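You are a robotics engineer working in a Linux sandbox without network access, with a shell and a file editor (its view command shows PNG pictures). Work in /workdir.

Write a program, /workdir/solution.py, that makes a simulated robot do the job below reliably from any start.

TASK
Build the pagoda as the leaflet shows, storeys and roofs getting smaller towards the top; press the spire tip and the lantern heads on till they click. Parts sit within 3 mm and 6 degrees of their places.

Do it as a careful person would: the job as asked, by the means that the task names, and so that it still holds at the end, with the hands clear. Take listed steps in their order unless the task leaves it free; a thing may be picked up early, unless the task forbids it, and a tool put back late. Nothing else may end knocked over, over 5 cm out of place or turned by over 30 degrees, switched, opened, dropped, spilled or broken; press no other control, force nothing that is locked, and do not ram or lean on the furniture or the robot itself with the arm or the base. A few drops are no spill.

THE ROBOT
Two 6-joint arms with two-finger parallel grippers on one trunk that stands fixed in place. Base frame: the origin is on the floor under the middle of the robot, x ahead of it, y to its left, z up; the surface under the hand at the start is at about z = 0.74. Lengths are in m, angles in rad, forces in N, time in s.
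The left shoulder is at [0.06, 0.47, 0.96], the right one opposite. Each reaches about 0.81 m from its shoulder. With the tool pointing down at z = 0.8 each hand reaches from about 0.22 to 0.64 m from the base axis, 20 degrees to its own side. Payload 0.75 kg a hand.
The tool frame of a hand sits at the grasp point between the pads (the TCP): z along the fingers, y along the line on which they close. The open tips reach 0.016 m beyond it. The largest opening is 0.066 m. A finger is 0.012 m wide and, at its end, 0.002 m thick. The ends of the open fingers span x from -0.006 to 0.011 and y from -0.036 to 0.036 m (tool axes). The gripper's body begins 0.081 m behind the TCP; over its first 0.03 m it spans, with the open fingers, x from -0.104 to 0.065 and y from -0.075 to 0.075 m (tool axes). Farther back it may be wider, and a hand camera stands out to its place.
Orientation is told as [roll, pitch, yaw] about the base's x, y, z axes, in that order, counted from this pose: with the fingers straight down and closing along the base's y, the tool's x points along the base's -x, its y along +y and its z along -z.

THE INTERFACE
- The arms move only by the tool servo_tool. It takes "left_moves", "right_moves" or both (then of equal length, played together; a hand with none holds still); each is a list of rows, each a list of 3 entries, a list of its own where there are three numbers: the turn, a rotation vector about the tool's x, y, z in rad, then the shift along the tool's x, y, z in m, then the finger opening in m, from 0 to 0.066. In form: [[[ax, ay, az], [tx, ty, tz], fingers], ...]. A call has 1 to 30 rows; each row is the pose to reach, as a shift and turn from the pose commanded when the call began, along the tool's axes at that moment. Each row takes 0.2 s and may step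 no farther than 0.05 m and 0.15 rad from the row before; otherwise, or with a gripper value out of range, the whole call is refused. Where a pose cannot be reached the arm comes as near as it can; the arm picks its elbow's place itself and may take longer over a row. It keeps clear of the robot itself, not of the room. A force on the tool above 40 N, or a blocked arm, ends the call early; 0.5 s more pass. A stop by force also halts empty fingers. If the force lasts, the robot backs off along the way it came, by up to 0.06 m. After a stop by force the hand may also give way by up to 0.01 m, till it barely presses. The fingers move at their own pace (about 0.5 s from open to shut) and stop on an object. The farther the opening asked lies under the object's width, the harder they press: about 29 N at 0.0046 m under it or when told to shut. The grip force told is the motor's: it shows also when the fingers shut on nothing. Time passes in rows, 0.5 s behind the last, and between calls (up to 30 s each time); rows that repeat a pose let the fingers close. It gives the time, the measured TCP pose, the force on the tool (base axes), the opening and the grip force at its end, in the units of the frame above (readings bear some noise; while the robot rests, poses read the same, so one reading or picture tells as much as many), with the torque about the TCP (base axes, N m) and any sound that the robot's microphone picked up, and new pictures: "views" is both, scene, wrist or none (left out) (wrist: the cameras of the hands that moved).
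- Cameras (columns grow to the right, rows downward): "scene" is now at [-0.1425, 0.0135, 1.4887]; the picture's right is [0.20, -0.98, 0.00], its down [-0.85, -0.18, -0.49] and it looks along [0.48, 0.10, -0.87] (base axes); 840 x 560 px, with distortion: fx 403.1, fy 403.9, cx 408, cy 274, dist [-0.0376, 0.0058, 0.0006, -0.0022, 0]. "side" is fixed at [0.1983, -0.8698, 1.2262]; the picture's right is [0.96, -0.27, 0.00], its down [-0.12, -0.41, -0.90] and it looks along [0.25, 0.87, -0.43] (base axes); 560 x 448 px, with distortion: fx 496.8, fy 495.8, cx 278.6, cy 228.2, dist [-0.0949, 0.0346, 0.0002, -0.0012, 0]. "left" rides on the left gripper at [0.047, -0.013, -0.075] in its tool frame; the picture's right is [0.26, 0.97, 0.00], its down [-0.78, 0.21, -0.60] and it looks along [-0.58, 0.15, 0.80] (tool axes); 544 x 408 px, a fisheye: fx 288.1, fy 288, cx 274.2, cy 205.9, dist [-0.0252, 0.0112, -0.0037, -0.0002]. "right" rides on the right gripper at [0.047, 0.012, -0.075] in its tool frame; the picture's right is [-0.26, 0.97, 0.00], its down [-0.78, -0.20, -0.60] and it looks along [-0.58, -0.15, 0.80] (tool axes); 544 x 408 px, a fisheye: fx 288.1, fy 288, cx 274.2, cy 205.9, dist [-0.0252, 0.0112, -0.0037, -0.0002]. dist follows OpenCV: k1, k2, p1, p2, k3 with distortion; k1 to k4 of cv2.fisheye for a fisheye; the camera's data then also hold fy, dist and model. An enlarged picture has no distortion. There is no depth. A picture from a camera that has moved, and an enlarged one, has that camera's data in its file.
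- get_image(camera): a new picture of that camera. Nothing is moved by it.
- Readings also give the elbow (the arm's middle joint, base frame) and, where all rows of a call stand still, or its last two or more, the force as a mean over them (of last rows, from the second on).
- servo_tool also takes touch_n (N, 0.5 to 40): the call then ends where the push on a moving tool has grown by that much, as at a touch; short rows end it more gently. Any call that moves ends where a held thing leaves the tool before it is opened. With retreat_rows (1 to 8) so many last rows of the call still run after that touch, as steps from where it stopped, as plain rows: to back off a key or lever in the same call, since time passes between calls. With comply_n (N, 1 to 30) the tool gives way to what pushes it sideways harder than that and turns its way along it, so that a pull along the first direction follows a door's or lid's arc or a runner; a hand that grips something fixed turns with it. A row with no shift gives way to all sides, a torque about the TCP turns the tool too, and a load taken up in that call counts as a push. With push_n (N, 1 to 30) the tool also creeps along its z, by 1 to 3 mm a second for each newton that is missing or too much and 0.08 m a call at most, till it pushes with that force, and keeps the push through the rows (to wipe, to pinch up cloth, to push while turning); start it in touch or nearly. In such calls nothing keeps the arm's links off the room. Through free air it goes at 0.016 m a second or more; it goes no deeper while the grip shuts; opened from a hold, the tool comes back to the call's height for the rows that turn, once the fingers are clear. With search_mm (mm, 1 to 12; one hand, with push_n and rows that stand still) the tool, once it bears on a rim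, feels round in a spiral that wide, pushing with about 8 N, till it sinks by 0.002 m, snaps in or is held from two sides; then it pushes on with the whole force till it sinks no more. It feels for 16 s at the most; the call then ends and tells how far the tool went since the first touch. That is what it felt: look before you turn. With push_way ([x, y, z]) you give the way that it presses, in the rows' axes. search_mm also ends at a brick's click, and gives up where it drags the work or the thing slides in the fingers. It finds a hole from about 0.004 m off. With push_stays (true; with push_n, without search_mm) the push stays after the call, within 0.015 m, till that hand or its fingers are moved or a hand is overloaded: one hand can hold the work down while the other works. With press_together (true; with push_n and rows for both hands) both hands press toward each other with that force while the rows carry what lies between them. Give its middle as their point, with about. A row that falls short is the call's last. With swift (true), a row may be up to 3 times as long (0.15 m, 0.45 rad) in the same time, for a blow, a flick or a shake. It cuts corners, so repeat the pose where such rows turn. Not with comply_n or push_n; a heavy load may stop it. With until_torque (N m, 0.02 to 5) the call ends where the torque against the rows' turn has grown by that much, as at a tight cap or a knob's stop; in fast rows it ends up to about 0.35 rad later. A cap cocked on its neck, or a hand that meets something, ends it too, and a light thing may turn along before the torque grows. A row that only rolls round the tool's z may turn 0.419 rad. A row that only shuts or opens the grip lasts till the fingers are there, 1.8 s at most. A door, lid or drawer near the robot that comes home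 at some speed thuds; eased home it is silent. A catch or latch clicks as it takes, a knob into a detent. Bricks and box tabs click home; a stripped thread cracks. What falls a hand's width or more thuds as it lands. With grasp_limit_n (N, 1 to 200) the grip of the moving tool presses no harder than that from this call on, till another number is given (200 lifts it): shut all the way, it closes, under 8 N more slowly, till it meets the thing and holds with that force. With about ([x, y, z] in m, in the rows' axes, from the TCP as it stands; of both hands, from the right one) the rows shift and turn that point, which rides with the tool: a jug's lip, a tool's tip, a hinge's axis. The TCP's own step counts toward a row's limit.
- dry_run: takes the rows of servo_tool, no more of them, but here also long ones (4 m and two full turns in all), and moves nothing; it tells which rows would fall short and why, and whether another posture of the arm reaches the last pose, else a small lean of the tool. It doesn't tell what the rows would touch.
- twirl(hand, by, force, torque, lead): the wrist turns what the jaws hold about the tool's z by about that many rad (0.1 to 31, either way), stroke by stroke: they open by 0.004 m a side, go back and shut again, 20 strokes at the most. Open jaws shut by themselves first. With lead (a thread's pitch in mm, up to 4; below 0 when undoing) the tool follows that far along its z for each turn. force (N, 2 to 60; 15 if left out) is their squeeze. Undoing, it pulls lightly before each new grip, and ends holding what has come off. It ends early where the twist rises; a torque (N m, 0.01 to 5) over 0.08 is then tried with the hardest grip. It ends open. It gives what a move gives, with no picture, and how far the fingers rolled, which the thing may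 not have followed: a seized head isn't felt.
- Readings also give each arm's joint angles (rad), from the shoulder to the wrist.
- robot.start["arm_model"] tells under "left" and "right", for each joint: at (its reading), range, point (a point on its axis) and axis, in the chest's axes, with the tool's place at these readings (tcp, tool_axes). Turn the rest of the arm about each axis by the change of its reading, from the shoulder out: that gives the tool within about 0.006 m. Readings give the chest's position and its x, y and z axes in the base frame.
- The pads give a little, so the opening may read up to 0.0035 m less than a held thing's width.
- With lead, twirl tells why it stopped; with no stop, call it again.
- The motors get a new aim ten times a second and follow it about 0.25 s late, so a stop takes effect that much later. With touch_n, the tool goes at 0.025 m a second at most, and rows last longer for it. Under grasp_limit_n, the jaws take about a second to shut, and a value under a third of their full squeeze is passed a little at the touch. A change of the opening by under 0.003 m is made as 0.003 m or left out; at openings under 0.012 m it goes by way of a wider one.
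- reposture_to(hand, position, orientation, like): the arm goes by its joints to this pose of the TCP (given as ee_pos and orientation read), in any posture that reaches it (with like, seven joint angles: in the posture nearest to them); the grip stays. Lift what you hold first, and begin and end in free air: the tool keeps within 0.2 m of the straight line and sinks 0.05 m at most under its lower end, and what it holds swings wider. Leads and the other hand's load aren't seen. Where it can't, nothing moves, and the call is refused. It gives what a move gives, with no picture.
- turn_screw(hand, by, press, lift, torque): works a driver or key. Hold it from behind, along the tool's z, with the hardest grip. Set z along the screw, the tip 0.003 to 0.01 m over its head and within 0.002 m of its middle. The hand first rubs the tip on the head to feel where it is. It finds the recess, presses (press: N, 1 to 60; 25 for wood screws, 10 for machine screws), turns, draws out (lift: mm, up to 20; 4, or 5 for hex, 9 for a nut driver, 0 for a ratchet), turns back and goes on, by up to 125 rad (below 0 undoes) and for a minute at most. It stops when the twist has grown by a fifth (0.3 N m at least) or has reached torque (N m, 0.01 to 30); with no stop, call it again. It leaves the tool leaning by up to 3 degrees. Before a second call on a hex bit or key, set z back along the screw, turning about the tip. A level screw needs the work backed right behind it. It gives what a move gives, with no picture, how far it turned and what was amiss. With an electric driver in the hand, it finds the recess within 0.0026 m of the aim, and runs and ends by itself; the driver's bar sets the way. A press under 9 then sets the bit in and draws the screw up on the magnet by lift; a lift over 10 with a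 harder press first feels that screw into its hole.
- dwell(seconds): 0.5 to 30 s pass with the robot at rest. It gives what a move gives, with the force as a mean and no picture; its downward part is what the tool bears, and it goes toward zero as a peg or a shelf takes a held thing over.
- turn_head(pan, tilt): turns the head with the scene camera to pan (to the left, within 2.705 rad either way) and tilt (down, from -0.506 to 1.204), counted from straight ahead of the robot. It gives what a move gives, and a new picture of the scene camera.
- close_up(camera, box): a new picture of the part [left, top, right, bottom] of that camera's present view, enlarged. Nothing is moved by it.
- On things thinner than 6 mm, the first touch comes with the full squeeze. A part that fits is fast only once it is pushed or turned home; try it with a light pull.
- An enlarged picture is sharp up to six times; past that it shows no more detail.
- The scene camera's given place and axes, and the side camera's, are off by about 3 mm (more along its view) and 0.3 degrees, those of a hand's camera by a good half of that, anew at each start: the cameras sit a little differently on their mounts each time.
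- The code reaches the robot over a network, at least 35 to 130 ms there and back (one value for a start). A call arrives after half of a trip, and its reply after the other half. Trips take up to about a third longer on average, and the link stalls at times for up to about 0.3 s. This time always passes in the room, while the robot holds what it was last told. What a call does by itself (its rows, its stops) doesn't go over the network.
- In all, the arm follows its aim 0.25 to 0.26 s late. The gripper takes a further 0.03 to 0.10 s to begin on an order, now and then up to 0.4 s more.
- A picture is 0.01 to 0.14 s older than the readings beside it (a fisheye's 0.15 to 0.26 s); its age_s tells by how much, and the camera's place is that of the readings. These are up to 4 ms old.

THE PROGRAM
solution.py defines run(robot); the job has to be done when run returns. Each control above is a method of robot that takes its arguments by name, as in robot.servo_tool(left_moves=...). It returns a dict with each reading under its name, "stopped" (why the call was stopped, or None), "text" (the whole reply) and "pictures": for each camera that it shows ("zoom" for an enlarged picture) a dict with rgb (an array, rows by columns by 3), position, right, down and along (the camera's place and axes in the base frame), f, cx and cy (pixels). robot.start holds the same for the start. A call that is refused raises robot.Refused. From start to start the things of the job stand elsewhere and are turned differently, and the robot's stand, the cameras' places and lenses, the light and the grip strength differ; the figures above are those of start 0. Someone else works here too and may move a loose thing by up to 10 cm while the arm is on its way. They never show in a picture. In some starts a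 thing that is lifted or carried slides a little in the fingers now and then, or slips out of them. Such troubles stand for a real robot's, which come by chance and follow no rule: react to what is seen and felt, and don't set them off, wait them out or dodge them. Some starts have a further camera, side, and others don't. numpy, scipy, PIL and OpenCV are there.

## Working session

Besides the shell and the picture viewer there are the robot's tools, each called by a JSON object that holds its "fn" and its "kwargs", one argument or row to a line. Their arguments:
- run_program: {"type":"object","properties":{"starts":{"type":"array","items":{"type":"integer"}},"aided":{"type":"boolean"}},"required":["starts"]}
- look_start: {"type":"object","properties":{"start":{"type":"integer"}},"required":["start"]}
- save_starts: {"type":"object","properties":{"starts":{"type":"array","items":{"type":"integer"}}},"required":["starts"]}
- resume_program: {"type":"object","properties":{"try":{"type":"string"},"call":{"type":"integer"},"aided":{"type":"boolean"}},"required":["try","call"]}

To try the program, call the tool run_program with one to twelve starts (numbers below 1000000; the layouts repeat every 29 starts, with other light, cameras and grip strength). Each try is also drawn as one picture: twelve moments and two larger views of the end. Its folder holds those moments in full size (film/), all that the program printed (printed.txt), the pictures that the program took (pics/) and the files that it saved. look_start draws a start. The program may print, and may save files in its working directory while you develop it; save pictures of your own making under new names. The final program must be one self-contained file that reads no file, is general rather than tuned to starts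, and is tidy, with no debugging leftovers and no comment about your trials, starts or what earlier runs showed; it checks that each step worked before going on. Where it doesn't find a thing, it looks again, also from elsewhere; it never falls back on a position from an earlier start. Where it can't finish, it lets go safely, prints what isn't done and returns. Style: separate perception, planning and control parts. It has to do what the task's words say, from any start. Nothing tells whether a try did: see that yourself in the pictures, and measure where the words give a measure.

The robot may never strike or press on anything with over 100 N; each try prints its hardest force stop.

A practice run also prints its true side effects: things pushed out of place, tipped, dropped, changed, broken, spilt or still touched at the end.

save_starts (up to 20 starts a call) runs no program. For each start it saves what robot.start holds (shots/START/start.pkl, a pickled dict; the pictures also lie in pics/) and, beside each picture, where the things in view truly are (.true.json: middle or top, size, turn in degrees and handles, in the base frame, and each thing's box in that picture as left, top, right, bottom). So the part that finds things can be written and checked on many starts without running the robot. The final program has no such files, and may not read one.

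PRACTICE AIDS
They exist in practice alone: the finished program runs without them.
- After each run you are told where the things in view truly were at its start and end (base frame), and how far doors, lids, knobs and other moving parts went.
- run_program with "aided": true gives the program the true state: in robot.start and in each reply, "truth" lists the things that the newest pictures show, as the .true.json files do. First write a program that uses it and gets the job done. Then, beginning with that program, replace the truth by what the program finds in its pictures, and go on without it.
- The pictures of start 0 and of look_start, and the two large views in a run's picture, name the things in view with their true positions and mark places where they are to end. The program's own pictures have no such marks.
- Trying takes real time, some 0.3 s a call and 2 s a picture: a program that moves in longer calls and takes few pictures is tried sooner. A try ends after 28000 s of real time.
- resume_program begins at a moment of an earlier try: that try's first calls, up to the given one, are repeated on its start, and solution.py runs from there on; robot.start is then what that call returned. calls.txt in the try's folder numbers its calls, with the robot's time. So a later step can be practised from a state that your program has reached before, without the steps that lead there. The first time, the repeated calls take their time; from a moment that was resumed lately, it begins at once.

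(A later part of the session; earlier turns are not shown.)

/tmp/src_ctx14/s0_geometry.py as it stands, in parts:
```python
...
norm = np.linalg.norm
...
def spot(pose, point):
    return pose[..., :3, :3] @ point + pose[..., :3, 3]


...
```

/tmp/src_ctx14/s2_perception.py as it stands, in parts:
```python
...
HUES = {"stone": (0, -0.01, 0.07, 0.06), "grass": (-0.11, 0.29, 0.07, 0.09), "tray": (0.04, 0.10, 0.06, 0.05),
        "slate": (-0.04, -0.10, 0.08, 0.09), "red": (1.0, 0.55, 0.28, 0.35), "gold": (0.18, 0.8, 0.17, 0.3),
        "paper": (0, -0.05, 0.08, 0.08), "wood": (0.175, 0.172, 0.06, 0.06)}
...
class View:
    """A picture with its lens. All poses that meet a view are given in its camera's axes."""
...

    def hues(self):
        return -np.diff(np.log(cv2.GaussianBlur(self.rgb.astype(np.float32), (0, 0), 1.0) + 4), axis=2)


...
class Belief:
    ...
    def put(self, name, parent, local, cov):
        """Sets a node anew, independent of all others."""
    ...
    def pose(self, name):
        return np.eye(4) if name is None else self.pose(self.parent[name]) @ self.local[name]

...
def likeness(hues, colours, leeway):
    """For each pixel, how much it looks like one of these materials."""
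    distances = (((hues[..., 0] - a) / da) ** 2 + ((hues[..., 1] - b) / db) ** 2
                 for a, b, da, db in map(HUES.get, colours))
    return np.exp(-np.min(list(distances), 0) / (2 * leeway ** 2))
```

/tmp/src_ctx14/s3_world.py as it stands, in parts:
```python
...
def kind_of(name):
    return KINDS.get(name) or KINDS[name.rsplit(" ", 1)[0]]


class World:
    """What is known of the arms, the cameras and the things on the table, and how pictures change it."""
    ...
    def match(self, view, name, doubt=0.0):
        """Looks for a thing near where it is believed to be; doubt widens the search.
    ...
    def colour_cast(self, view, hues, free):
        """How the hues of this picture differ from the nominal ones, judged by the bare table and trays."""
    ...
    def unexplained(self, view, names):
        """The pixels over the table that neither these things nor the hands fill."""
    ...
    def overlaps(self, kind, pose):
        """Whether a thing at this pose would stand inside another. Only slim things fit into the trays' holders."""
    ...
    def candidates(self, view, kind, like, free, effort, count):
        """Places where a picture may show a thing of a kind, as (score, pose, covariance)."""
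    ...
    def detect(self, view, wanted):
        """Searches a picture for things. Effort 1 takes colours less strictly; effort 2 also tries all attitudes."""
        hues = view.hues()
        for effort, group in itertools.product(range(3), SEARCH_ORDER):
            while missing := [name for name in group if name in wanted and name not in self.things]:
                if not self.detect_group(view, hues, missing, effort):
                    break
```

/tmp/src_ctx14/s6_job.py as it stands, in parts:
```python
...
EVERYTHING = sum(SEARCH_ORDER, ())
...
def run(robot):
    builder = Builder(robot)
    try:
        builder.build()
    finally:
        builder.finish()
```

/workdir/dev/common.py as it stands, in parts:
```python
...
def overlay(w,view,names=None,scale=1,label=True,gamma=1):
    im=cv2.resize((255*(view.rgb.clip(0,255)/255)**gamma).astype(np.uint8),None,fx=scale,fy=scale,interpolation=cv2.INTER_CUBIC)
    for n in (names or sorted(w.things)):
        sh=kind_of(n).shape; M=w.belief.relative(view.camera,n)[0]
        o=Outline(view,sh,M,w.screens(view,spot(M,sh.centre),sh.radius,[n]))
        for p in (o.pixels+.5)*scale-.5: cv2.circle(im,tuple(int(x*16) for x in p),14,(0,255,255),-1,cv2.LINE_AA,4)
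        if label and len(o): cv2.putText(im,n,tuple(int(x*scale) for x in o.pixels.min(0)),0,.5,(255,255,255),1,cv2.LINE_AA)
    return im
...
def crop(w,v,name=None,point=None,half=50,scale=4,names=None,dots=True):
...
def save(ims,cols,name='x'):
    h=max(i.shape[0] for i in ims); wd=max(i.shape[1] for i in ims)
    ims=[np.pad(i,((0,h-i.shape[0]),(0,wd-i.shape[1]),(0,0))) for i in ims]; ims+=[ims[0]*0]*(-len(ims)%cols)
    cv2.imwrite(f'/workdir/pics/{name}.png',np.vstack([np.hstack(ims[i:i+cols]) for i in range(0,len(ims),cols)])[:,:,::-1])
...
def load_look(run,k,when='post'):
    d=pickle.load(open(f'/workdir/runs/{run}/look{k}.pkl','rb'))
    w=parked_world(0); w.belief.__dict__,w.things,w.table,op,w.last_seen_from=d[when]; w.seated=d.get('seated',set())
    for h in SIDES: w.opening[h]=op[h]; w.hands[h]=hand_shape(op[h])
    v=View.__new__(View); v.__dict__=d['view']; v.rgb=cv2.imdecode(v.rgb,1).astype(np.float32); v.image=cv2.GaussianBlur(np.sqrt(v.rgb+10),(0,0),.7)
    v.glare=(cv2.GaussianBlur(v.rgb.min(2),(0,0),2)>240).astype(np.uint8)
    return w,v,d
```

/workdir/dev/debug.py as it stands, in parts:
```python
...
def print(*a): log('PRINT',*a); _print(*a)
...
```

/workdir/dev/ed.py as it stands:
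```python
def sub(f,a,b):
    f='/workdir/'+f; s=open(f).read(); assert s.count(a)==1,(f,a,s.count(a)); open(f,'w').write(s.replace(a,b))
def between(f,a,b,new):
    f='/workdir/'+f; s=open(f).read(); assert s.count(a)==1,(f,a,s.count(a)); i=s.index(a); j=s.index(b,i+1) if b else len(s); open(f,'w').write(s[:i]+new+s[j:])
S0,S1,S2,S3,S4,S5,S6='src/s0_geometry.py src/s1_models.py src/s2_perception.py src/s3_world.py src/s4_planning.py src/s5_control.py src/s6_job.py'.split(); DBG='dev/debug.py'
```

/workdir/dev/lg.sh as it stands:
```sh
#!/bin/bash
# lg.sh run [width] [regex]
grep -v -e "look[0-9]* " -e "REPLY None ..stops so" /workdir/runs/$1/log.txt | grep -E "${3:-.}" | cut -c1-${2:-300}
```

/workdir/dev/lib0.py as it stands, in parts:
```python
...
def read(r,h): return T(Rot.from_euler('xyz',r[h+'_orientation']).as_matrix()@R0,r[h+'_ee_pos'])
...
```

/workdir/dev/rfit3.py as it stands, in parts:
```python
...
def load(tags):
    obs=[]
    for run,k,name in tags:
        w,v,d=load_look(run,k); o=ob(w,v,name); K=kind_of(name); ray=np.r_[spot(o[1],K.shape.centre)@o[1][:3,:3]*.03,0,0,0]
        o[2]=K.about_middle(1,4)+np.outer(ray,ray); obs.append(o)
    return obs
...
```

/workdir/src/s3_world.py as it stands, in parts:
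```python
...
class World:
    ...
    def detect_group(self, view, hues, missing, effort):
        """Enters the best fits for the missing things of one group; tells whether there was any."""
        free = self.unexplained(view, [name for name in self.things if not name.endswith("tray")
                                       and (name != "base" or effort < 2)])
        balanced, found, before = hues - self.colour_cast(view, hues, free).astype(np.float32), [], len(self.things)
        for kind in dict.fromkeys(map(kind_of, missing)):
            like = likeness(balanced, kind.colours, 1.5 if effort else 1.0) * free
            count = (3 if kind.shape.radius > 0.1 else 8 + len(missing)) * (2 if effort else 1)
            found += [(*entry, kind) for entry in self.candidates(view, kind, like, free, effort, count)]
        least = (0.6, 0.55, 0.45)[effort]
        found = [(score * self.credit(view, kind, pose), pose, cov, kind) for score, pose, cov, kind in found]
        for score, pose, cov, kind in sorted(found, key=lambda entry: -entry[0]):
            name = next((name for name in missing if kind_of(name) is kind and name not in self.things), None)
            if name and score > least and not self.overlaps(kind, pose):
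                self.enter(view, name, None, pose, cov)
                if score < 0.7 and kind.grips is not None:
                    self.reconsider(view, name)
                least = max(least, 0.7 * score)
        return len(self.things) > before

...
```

View /workdir/pics/x.png

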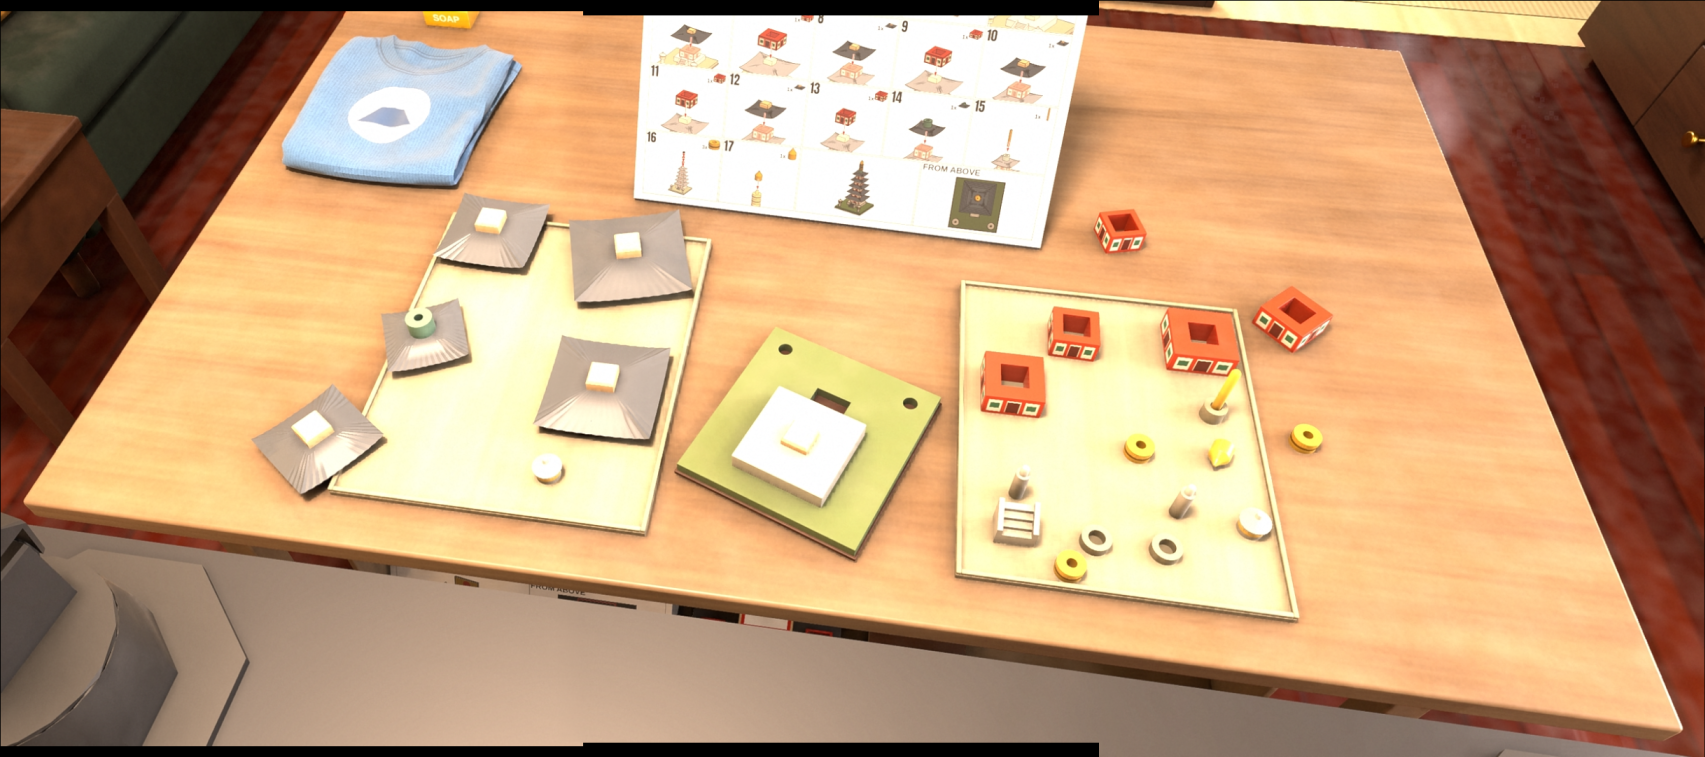

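```bash
cd /workdir && tail -12 src/s2_perception.py; ls runs | grep -c 010_; ls runs/*/look1.pkl | wc -l; ls runs/*/look1.pkl | sed 's/runs.//;s/.look1.pkl//' | tr '\n' ' '; cat > /tmp/a.py <<'E'
exec(open('/workdir/dev/common.py').read())
w,v,d=load_look('037_start87',1,'post')
h=v.hues()
for n,p in dict(tray=(480,430),tray2=(1100,420),wood=(850,300),wood2=(1400,500),wood3=(200,380),grass=(780,370),stone=(830,470),head=(547,464),roof=(580,350),roof2=(600,420),shirt=(330,150)).items():
    x,y=int(p[0]/.7),int(p[1]/.7); print(n,v.rgb[y-2:y+3,x-2:x+3].mean((0,1)),h[y-2:y+3,x-2:x+3].mean((0,1)))
free=w.unexplained(v,['base','leaflet']); print(w.colour_cast(v,h,free))
E
python /tmp/a.py
```

```text
        apart = norm(places - found[-1], axis=1) > spacing
        places, scores = places[apart], scores[apart]
    return found


def likeness(hues, colours, leeway):
    """For each pixel, how much it looks like one of these materials."""
    distances = (((hues[..., 0] - a) / da) ** 2 + ((hues[..., 1] - b) / db) ** 2
                 for a, b, da, db in map(HUES.get, colours))
    return np.exp(-np.min(list(distances), 0) / (2 * leeway ** 2))


10
79
011_start24 014_start24 015_start24 016_start24 017_start24 018_start24 019_start24 020_start1 020_start24 020_start3 021_start24 022_start24 023_start1 023_start12 023_start24 023_start3 023_start5 023_start8 024_start24 025_start24 026_start24 027_start24 028_start24 029_start14 029_start17 029_start18 029_start2 029_start22 029_start25 029_start27 029_start5 030_start0 030_start10 030_start11 030_start13 030_start4 030_start6 030_start7 030_start9 031_start0 031_start1 031_start12 031_start13 031_start15 031_start3 031_start4 031_start8 032_start4 033_start4 034_start31 034_start32 034_start42 034_start45 034_start46 034_start47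 034_start48 034_start49 034_start57 035_start60 035_start63 035_start72 035_start74 035_start78 035_start80 035_start86 036_start100 036_start101 036_start106 036_start108 036_start110 036_start111 036_start113 037_start102 037_start105 037_start130 037_start87 037_start90 037_start97 037_start99 tray [254.88 254.72 219.68] [0.    0.145]
tray2 [254.52 254.76 197.52] [-0.001  0.249]
wood [254.72 214.12 146.92] [0.17  0.369]
wood2 [254.68 202.4  140.64] [0.226 0.355]
wood3 [254.52 209.52 140.92] [0.191 0.388]
grass [248.6  239.12 142.52] [0.038 0.506]
stone [254.84 254.72 254.68] [0. 0.]
head [254.76 254.16 234.96] [0.004 0.076]
roof [195.2  173.92 156.68] [0.112 0.102]
roof2 [254.6  254.28 223.6 ] [0.001 0.127]
shirt [212.44 236.72 253.56] [-0.107 -0.068]
[0.127 0.206]
```

```bash
cd /workdir && dev/lg.sh 037_start102 260 | awk '$2>=425 || $1 ~ /\[1[0-9][0-9][0-9]/' | grep -v "approach\|  lower" | head -70
```

```text
[ 434   833]   grasp w-0.6 [1.0 0.3 0.1 0.1 0.4 -0.4]
[ 435   836] MOUNT roof 2 left [478. 329. 866.] lean0 o35 q[-0.33  0.42  1.64 -0.    1.08 -0.4 ]
[ 436   840] REPLY stopped in row 9 (left hand): the held thing left the tool; the commanded pose is now the measured one ['heard: thud', 'stopped in row 9 (left hand): the held thing left the tool; the commanded pose is now the measured one']
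[ 436   840] PRINT Trouble: the left arm was stopped: stopped in row 9 (left hand): the held thing left the tool; the commanded pose is now the measured one.
[ 436   840] RECOVER
[ 447   868]   ENTER roof 2 scene [494 -8 795] tilt 119 0.98
[ 447   868] SURVEY missing [] 13s
[ 447   869] PRINT Trouble: no grip brings the roof 2 to its seat.
[ 447   869] RECOVER
[ 455   911]   ENTER roof 2 scene [470 425 759] tilt 172 0.89
[ 455   911] SURVEY missing [] 15s
[ 455   912] PRINT Trouble: no grip brings the roof 2 to its seat.
[ 455   912] RECOVER
[ 463   948]   ENTER roof 2 scene [459 416 771] tilt 169 0.85
[ 463   948] SURVEY missing [] 14s
[ 463   954] PRINT Trouble: no grip brings the roof 2 to its seat.
[ 463   954] RECOVER
[ 471   984]   ENTER roof 2 scene [444 415 795] tilt 81 0.76
[ 471   986]   ENTER roof 2 scene [456 419 787] tilt 10 0.89
[ 471   986]   RECONSIDERED roof 2 scene [456 419 787] tilt 81 -> 10 0.89
[ 471   986] SURVEY missing [] 13s
[ 471   986] PICK roof 2 left [456. 427. 812.] lean10 o48 q[-0.02  0.41  1.89 -0.23  0.86 -1.52]
[ 474  1005]   ENTER roof 2 left [466 423 785] tilt 138 0.78
[ 474  1005]   RECONSIDERED roof 2 left [466 423 785] tilt 10 -> 138 0.78
[ 474  1005] PRINT Trouble: the roof 2 isn't as it was.
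[ 474  1005] RECOVER
[ 484  1043]   ENTER roof 2 scene [494 -8 795] tilt 119 0.98
[ 484  1045] SURVEY missing [] 14s
[ 484  1048] PRINT Trouble: no grip brings the roof 2 to its seat.
[ 484  1048] RECOVER
[ 492  1081]   ENTER roof 2 scene [444 415 795] tilt 81 0.76
[ 492  1083]   ENTER roof 2 scene [456 419 787] tilt 10 0.89
[ 492  1083]   RECONSIDERED roof 2 scene [456 419 787] tilt 81 -> 10 0.89
[ 492  1083] SURVEY missing [] 14s
[ 492  1083] PICK roof 2 left [456. 427. 812.] lean10 o48 q[-0.02  0.41  1.89 -0.23  0.86 -1.52]
[ 495  1099]   ENTER roof 2 left [466 424 785] tilt 138 0.74
[ 495  1099]   RECONSIDERED roof 2 left [466 424 785] tilt 10 -> 138 0.74
[ 495  1099] PRINT Trouble: the roof 2 isn't as it was.
[ 495  1099] RECOVER
[ 505  1130]   ENTER roof 2 scene [444 415 795] tilt 81 0.78
[ 505  1135] SURVEY missing [] 16s
[ 505  1135] PRINT Trouble: no grip brings the roof 2 to its seat.
[ 505  1135] RECOVER
[ 513  1181]   ENTER roof 2 scene [337 -9 766] tilt 161 0.94
[ 513  1181] SURVEY missing [] 14s
[ 513  1184] PRINT Trouble: no grip brings the roof 2 to its seat.
[ 513  1184] RECOVER
[ 521  1215]   ENTER roof 2 scene [462 403 785] tilt 155 0.75
[ 521  1217]   ENTER roof 2 scene [474 433 765] tilt 9 0.90
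[ 521  1217]   RECONSIDERED roof 2 scene [474 433 765] tilt 155 -> 9 0.90
[ 521  1217] SURVEY missing [] 14s
[ 521  1217] RECOVER
[ 529  1230] SURVEY missing [] 1s
[ 529  1230] PRINT Not done: roof 2, storey 3, roof 3, storey 4, roof 4, storey 5, roof 5, spire, ring 1, ring 2, ring 3, tip.
[ 529  1230] PRINT calls 529 looks 95 real 1230s cpu 231s
```

```bash
cd /workdir && cat > /tmp/a.py <<'E'
exec(open('/workdir/dev/common.py').read())
w,v,d=load_look('037_start102',82,'post')
print(sorted(w.things))
kind=kind_of('roof 2'); hues=v.hues()
ims=[]
for effort in (0,1,2):
    free=w.unexplained(v,[n for n in w.things if not n.endswith('tray') and (n!='base' or effort<2)])
    like=likeness(hues-w.colour_cast(v,hues,free).astype(np.float32),kind.colours,1.5 if effort else 1)*free
    f=sorted(w.candidates(v,kind,like,free,effort,9*(2 if effort else 1)),key=lambda e:-e[0])
    for s,p,c in f[:6]:
        print(effort,round(s,2),(spot(p,kind.shape.centre)*1e3).round(),np.degrees(np.arccos(p[2,2])).round(),w.overlaps(kind,p))
    for s,p,c in f[:(1,0,4)[effort]]:
        w.belief.put('roof 2',None,p,c); w.things.add('roof 2'); ims.append(crop(w,v,'roof 2',half=135,scale=2)); w.things.remove('roof 2')
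ims.append(cv2.resize((like[...,None].repeat(3,2)*255).astype(np.uint8),(540,int(540*like.shape[0]/like.shape[1]))))
save(ims,3)
E
python /tmp/a.py
```

```text
['base', 'head 1', 'head 2', 'leaflet', 'parts tray', 'post 1', 'post 2', 'ring 1', 'ring 2', 'ring 3', 'roof 1', 'roof 3', 'roof 4', 'roof 5', 'roof tray', 'spire', 'stairs', 'storey 1', 'storey 2', 'storey 3', 'storey 4', 'storey 5', 'tip']
0 0.83 [466. 424. 756.] 0.0 True
0 0.82 [471. 428. 756.] 0.0 True
0 0.82 [471. 428. 756.] 0.0 True
0 0.81 [474. 430. 756.] 0.0 True
0 0.81 [475. 431. 756.] 0.0 True
0 0.81 [476. 431. 756.] 0.0 True
1 0.9 [473. 429. 756.] 0.0 True
1 0.9 [474. 430. 756.] 0.0 True
1 0.89 [475. 431. 756.] 0.0 True
1 0.88 [476. 432. 756.] 0.0 True
1 0.88 [477. 432. 756.] 0.0 True
1 0.88 [477. 432. 756.] 0.0 True
2 0.91 [466. 424. 756.] 0.0 True
2 0.9 [471. 428. 756.] 0.0 True
2 0.9 [471. 428. 756.] 0.0 True
2 0.9 [474. 430. 756.] 0.0 True
2 0.89 [475. 431. 756.] 0.0 True
2 0.89 [475. 431. 756.] 0.0 True
```

View /workdir/pics/x.png

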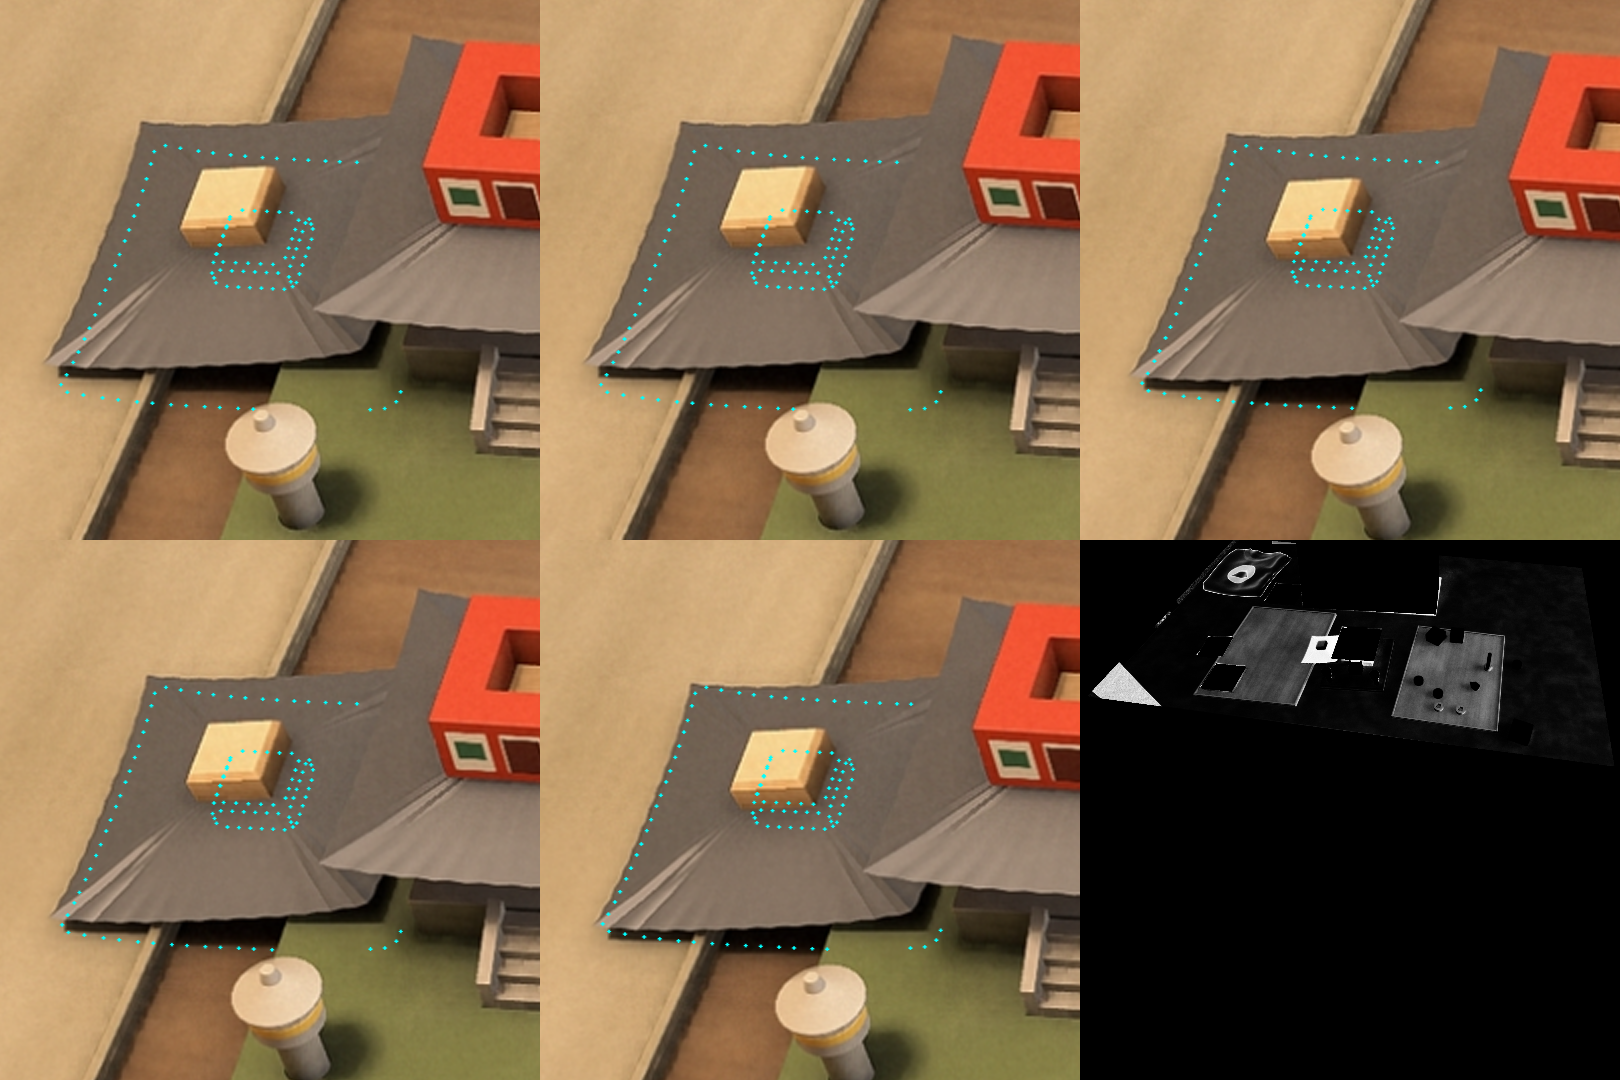

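```bash
cd /workdir && for r in runs/029* runs/03*; do [ -f $r/log.txt ] || continue; n=$(grep -c "REPLY.*left the tool" $r/log.txt); t=$(grep -c "REPLY.*thud" $r/log.txt); tr=$(grep -c "PRINT Trouble" $r/log.txt); p=$(grep -B30 "REPLY.*left the tool" $r/log.txt | grep -o "\(MOUNT\|PUT_DOWN\|PICK\) [a-z]* \?[0-9]\?\|left the tool" | uniq | grep -B1 "left the tool" | grep -v "left the\|--" | tr '\n' ';'); echo "$(basename $r) slips $n thud $t troubles $tr $p $(grep -o 'The pagoda is built\|Not done.\{0,20\}' $r/log.txt)"; done | awk '$3>0||$5>0||$7>2'; ls -d runs/029* runs/03* | wc -l
```

```text
029_start14 slips 1 thud 0 troubles 0 MOUNT head 2; The pagoda is built
029_start17 slips 0 thud 0 troubles 4  The pagoda is built
029_start18 slips 1 thud 0 troubles 0 MOUNT head 2; The pagoda is built
029_start25 slips 0 thud 0 troubles 7  
029_start27 slips 1 thud 0 troubles 3 MOUNT head 2; The pagoda is built
029_start5 slips 1 thud 0 troubles 0 MOUNT head 1; The pagoda is built
030_start0 slips 1 thud 0 troubles 8 MOUNT storey 1; Not done: storey 1, roof 1, 
030_start10 slips 1 thud 2 troubles 10 MOUNT head 2; Not done: tip.
030_start13 slips 0 thud 0 troubles 9  Not done: post 2, head 2.
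030_start4 slips 0 thud 0 troubles 10  Not done: tip.
030_start9 slips 1 thud 2 troubles 9 PUT_DOWN stairs ; Not done: stairs, roof 2, st
031_start0 slips 2 thud 0 troubles 14 MOUNT roof 4; Not done: tip.
031_start1 slips 4 thud 0 troubles 4 MOUNT head 1;MOUNT roof 1;MOUNT roof 2;MOUNT tip ; The pagoda is built
031_start12 slips 0 thud 2 troubles 24  
031_start13 slips 0 thud 0 troubles 10  Not done: roof 4, storey 5, 
031_start15 slips 1 thud 0 troubles 11 PICK storey 1; Not done: tip.
031_start3 slips 0 thud 0 troubles 10  Not done: post 2, head 2.
031_start4 slips 1 thud 0 troubles 2 PUT_DOWN storey 2; The pagoda is built
031_start8 slips 0 thud 0 troubles 3  The pagoda is built
032_start4 slips 1 thud 0 troubles 1  
034_start47 slips 0 thud 1 troubles 12  Not done: head 2.
034_start48 slips 1 thud 0 troubles 10 MOUNT head 2; Not done: tip.
035_start72 slips 0 thud 0 troubles 3  
035_start78 slips 2 thud 0 troubles 1 PICK roof 2;MOUNT tip ; The pagoda is built
035_start80 slips 1 thud 0 troubles 0 MOUNT tip ; The pagoda is built
035_start86 slips 3 thud 0 troubles 3 MOUNT head 1;MOUNT head 2;MOUNT tip ; The pagoda is built
036_start100 slips 2 thud 0 troubles 0 MOUNT head 2; The pagoda is built
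036_start101 slips 0 thud 0 troubles 23  Not done: post 2, head 2, sp
036_start111 slips 1 thud 0 troubles 0 MOUNT tip ; The pagoda is built
036_start113 slips 1 thud 0 troubles 1 MOUNT head 1; The pagoda is built
037_start102 slips 1 thud 1 troubles 9 MOUNT roof 2; Not done: roof 2, storey 3, 
037_start105 slips 1 thud 0 troubles 1 MOUNT tip ; The pagoda is built
037_start87 slips 0 thud 0 troubles 12  Not done: head 2.
037_start90 slips 0 thud 0 troubles 13  Not done: head 2.
037_start97 slips 0 thud 0 troubles 12  Not done: post 2, head 2.
037_start99 slips 0 thud 1 troubles 1  The pagoda is built
59
```

```bash
cd /workdir && cat dev/ed.py && cat > /tmp/e.py <<'E'
exec(open('/workdir/dev/ed.py').read())
between(S2,'def likeness(','    return np.exp(-np.min(list','''def likeness(hues, clipped, colours, leeway):
    """For each pixel, how much it looks like one of these materials. A clipped channel may truly be brighter."""
    least, most, distances = -0.2 * clipped[..., :2], 0.2 * clipped[..., 1:], []
    for nominal in np.array([HUES[colour] for colour in colours], np.float32):
        off = hues - nominal[:2]
        distances.append((((off - np.clip(off, least, most)) / nominal[2:]) ** 2).sum(-1))
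''')
sub(S2,'np.min(list(distances), 0)','np.min(distances, 0)')
sub(S2,'''    def hues(self):''','''    def clipped(self):
        return (cv2.GaussianBlur(self.rgb, (0, 0), 1.0) > 250).astype(np.float32)

    def hues(self):''')
sub(S3,'likeness(balanced, kind.colours,','likeness(balanced, view.clipped(), kind.colours,')
E
python /tmp/e.py; tail -12 src/s2_perception.py
cat > dev/t2.py <<'E'
# t2.py gain run... : first survey offline
exec(open('/workdir/dev/common.py').read())
oe=World.enter
def enter(s,view,name,*a):
    oe(s,view,name,*a); m=s.match(view,name)[0]; t=np.degrees(np.arccos(np.clip(s.pose(name)[2,2],-1,1)))
    if (m and m.support<.68) or (t>8 and name!='tip'): s.scores[name]=(round(float(m.support),2) if m else 0,round(t))
World.enter=enter
gain=np.array(eval(sys.argv[1]),float)
for r in sys.argv[2:]:
    w,v,d=load_look(r,1,'post'); t0=time.process_time()
    if (gain!=1).any():
        v2=View('scene',dict(rgb=(v.rgb*gain).clip(0,255),f=1,cx=0,cy=0)); v.rgb,v.image,v.glare=v2.rgb,v2.image,v2.glare
    w.things&={'base','leaflet'}
    w.detect(v,EVERYTHING)
    ref=f'/tmp/ref_{r}.pkl'; P={n:spot(w.pose(n),kind_of(n).shape.centre) for n in w.things}; diff={}
    if os.path.exists(ref):
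        R=pickle.load(open(ref,'rb'))
        diff={n:round(e*1e3) for n in P if (e:=min([norm(P[n]-R[m]) for m in R if kind_of(m) is kind_of(n)],default=9))>.004}
    elif (gain==1).all(): pickle.dump(P,open(ref,'wb'))
    print(r,round(time.process_time()-t0),'clip %.2f'%(v.rgb.max(2)>250).mean(),'missing',[n for n in EVERYTHING if n not in w.things],w.scores,'DIFF' if diff else '',diff or '',flush=True)
    cv2.imwrite(f'/tmp/d_{r}.png',overlay(w,v)[:,:,::-1])
E
R=$(ls runs/03[4567]*/look1.pkl | sed 's/runs.//;s/.look1.pkl//'); echo $R | xargs -n 15 -P 2 env OMP_NUM_THREADS=1 OPENBLAS_NUM_THREADS=1 python dev/t2.py 1
```

```text
def sub(f,a,b):
    f='/workdir/'+f; s=open(f).read(); assert s.count(a)==1,(f,a,s.count(a)); open(f,'w').write(s.replace(a,b))
def between(f,a,b,new):
    f='/workdir/'+f; s=open(f).read(); assert s.count(a)==1,(f,a,s.count(a)); i=s.index(a); j=s.index(b,i+1) if b else len(s); open(f,'w').write(s[:i]+new+s[j:])
S0,S1,S2,S3,S4,S5,S6='src/s0_geometry.py src/s1_models.py src/s2_perception.py src/s3_world.py src/s4_planning.py src/s5_control.py src/s6_job.py'.split(); DBG='dev/debug.py'
    return found


def likeness(hues, clipped, colours, leeway):
    """For each pixel, how much it looks like one of these materials. A clipped channel may truly be brighter."""
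    least, most, distances = -0.2 * clipped[..., :2], 0.2 * clipped[..., 1:], []
    for nominal in np.array([HUES[colour] for colour in colours], np.float32):
        off = hues - nominal[:2]
        distances.append((((off - np.clip(off, least, most)) / nominal[2:]) ** 2).sum(-1))
    return np.exp(-np.min(distances, 0) / (2 * leeway ** 2))


035_start86 28 clip 0.00 missing [] {}  
034_start31 34 clip 0.01 missing [] {}  
036_start100 28 clip 0.00 missing [] {'tip': (0.67, 90)}  
034_start32 28 clip 0.00 missing [] {}  
036_start101 28 clip 0.00 missing [] {}  
034_start42 28 clip 0.05 missing [] {'post 2': (0.66, 0)}  
036_start106 28 clip 0.00 missing [] {}  
036_start108 27 clip 0.06 missing [] {}  
034_start45 54 clip 0.00 missing [] {'tip': (0.53, 90)}  
036_start110 28 clip 0.01 missing [] {}  
034_start46 30 clip 0.00 missing [] {'tip': (0.64, 90)}  
036_start111 33 clip 0.00 missing [] {}  
034_start47 32 clip 0.00 missing [] {}  
036_start113 33 clip 0.00 missing [] {}  
034_start48 33 clip 0.00 missing [] {}  
037_start102 30 clip 0.00 missing [] {'post 2': (0.67, 0)}  
034_start49 30 clip 0.00 missing [] {}  
037_start105 32 clip 0.01 missing [] {}  
034_start57 31 clip 0.00 missing [] {}  
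037_start130 32 clip 0.01 missing [] {}  
035_start60 30 clip 0.00 missing [] {'roof tray': (0.65, 0)}  
035_start63 29 clip 0.01 missing [] {}  
037_start87 57 clip 0.45 missing [] {'post 2': (0.64, 0)}  
035_start72 33 clip 0.06 missing [] {}  
037_start90 31 clip 0.00 missing [] {}  
037_start97 30 clip 0.01 missing [] {'post 2': (0.68, 0)}  
035_start74 74 clip 0.00 missing [] {'tip': (0.68, 90)}  
037_start99 33 clip 0.00 missing [] {}  
035_start78 34 clip 0.01 missing [] {}  
035_start80 35 clip 0.01 missing [] {}  
```

```bash
cd /workdir && python -c "
import cv2; im=cv2.imread('/tmp/d_037_start87.png'); cv2.imwrite('pics/x.png',im[250:900,330:1950])"; export OMP_NUM_THREADS=1 OPENBLAS_NUM_THREADS=1; (python dev/t2.py 1.25 037_start87 & python dev/t2.py 1.5 034_start42 036_start108; wait) ; (python dev/t2.py '[1.7,1.6,1.4]' 034_start31 035_start72 035_start60 & python dev/t2.py '[1.3,1.45,1.7]' 036_start110 037_start105 035_start80; wait)
```

```text
034_start42 50 clip 0.37 missing [] {'tip': (0.64, 90), 'post 2': (0.66, 0)}  
036_start108 52 clip 0.40 missing [] {}  
037_start87 121 clip 0.61 missing [] {'roof tray': (0.51, 0), 'roof 2': (0.93, 74), 'roof 3': (0.8, 98), 'roof 5': (0.72, 140), 'head 2': (0.66, 136)} DIFF {'roof 5': 714, 'roof tray': 771, 'roof 2': 147, 'roof 3': 430, 'roof 4': 254, 'head 2': 110}
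036_start110 31 clip 0.17 missing [] {}  
034_start31 57 clip 0.54 missing [] {}  
037_start105 33 clip 0.14 missing [] {'post 2': (0.68, 0)}  
035_start80 31 clip 0.17 missing [] {'spire': (0.65, 1)}  
035_start72 92 clip 0.59 missing [] {} DIFF {'roof 2': 208, 'roof 1': 135, 'roof 4': 372, 'roof 3': 220}
035_start60 48 clip 0.49 missing [] {'roof tray': (0.65, 0)}  
```

View /workdir/pics/x.png

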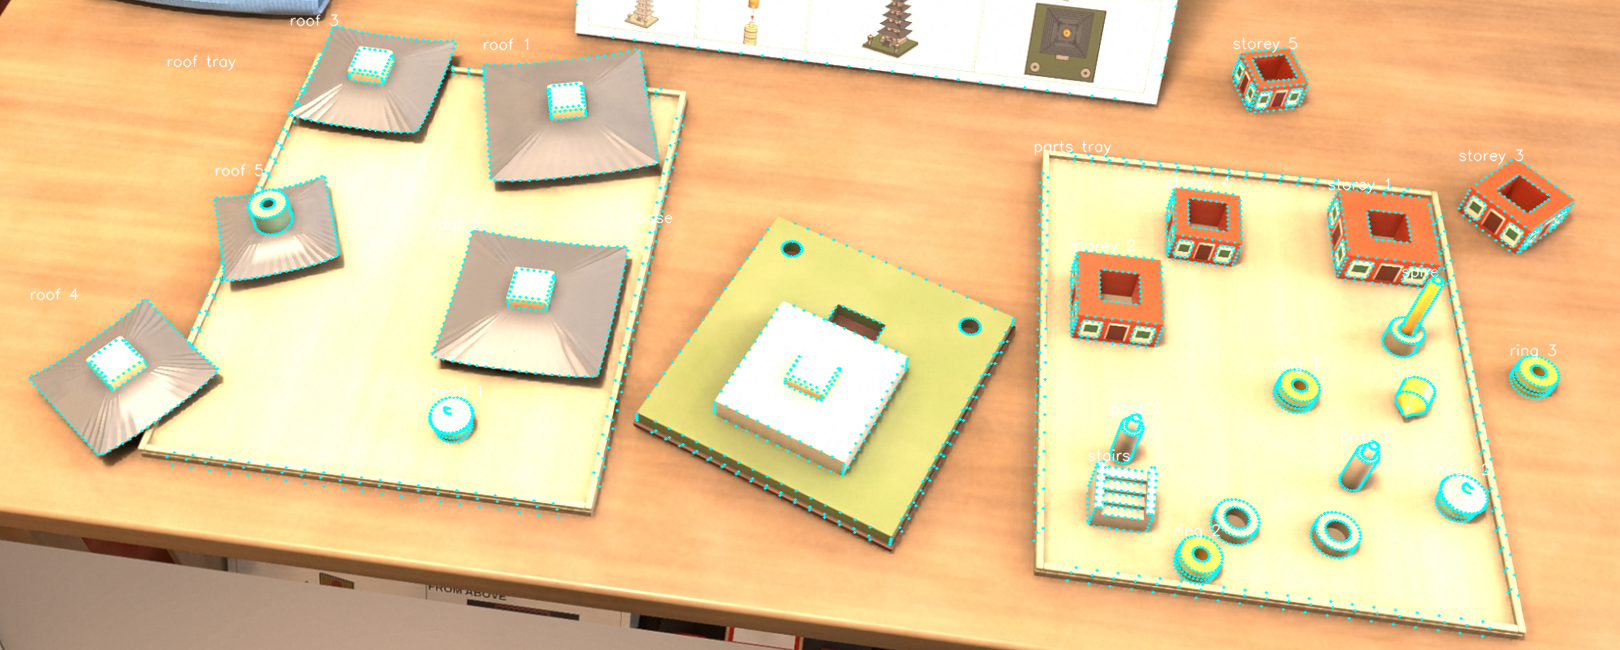

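```bash
cd /workdir && python -c "
import cv2,numpy as np; a=[cv2.resize(cv2.imread(f'/tmp/d_{r}.png')[100:900,200:2200],None,fx=.6,fy=.6,interpolation=cv2.INTER_AREA) for r in ('035_start72','037_start87')]; cv2.imwrite('pics/x.png',np.vstack(a))"
```

```text
(no output)
```

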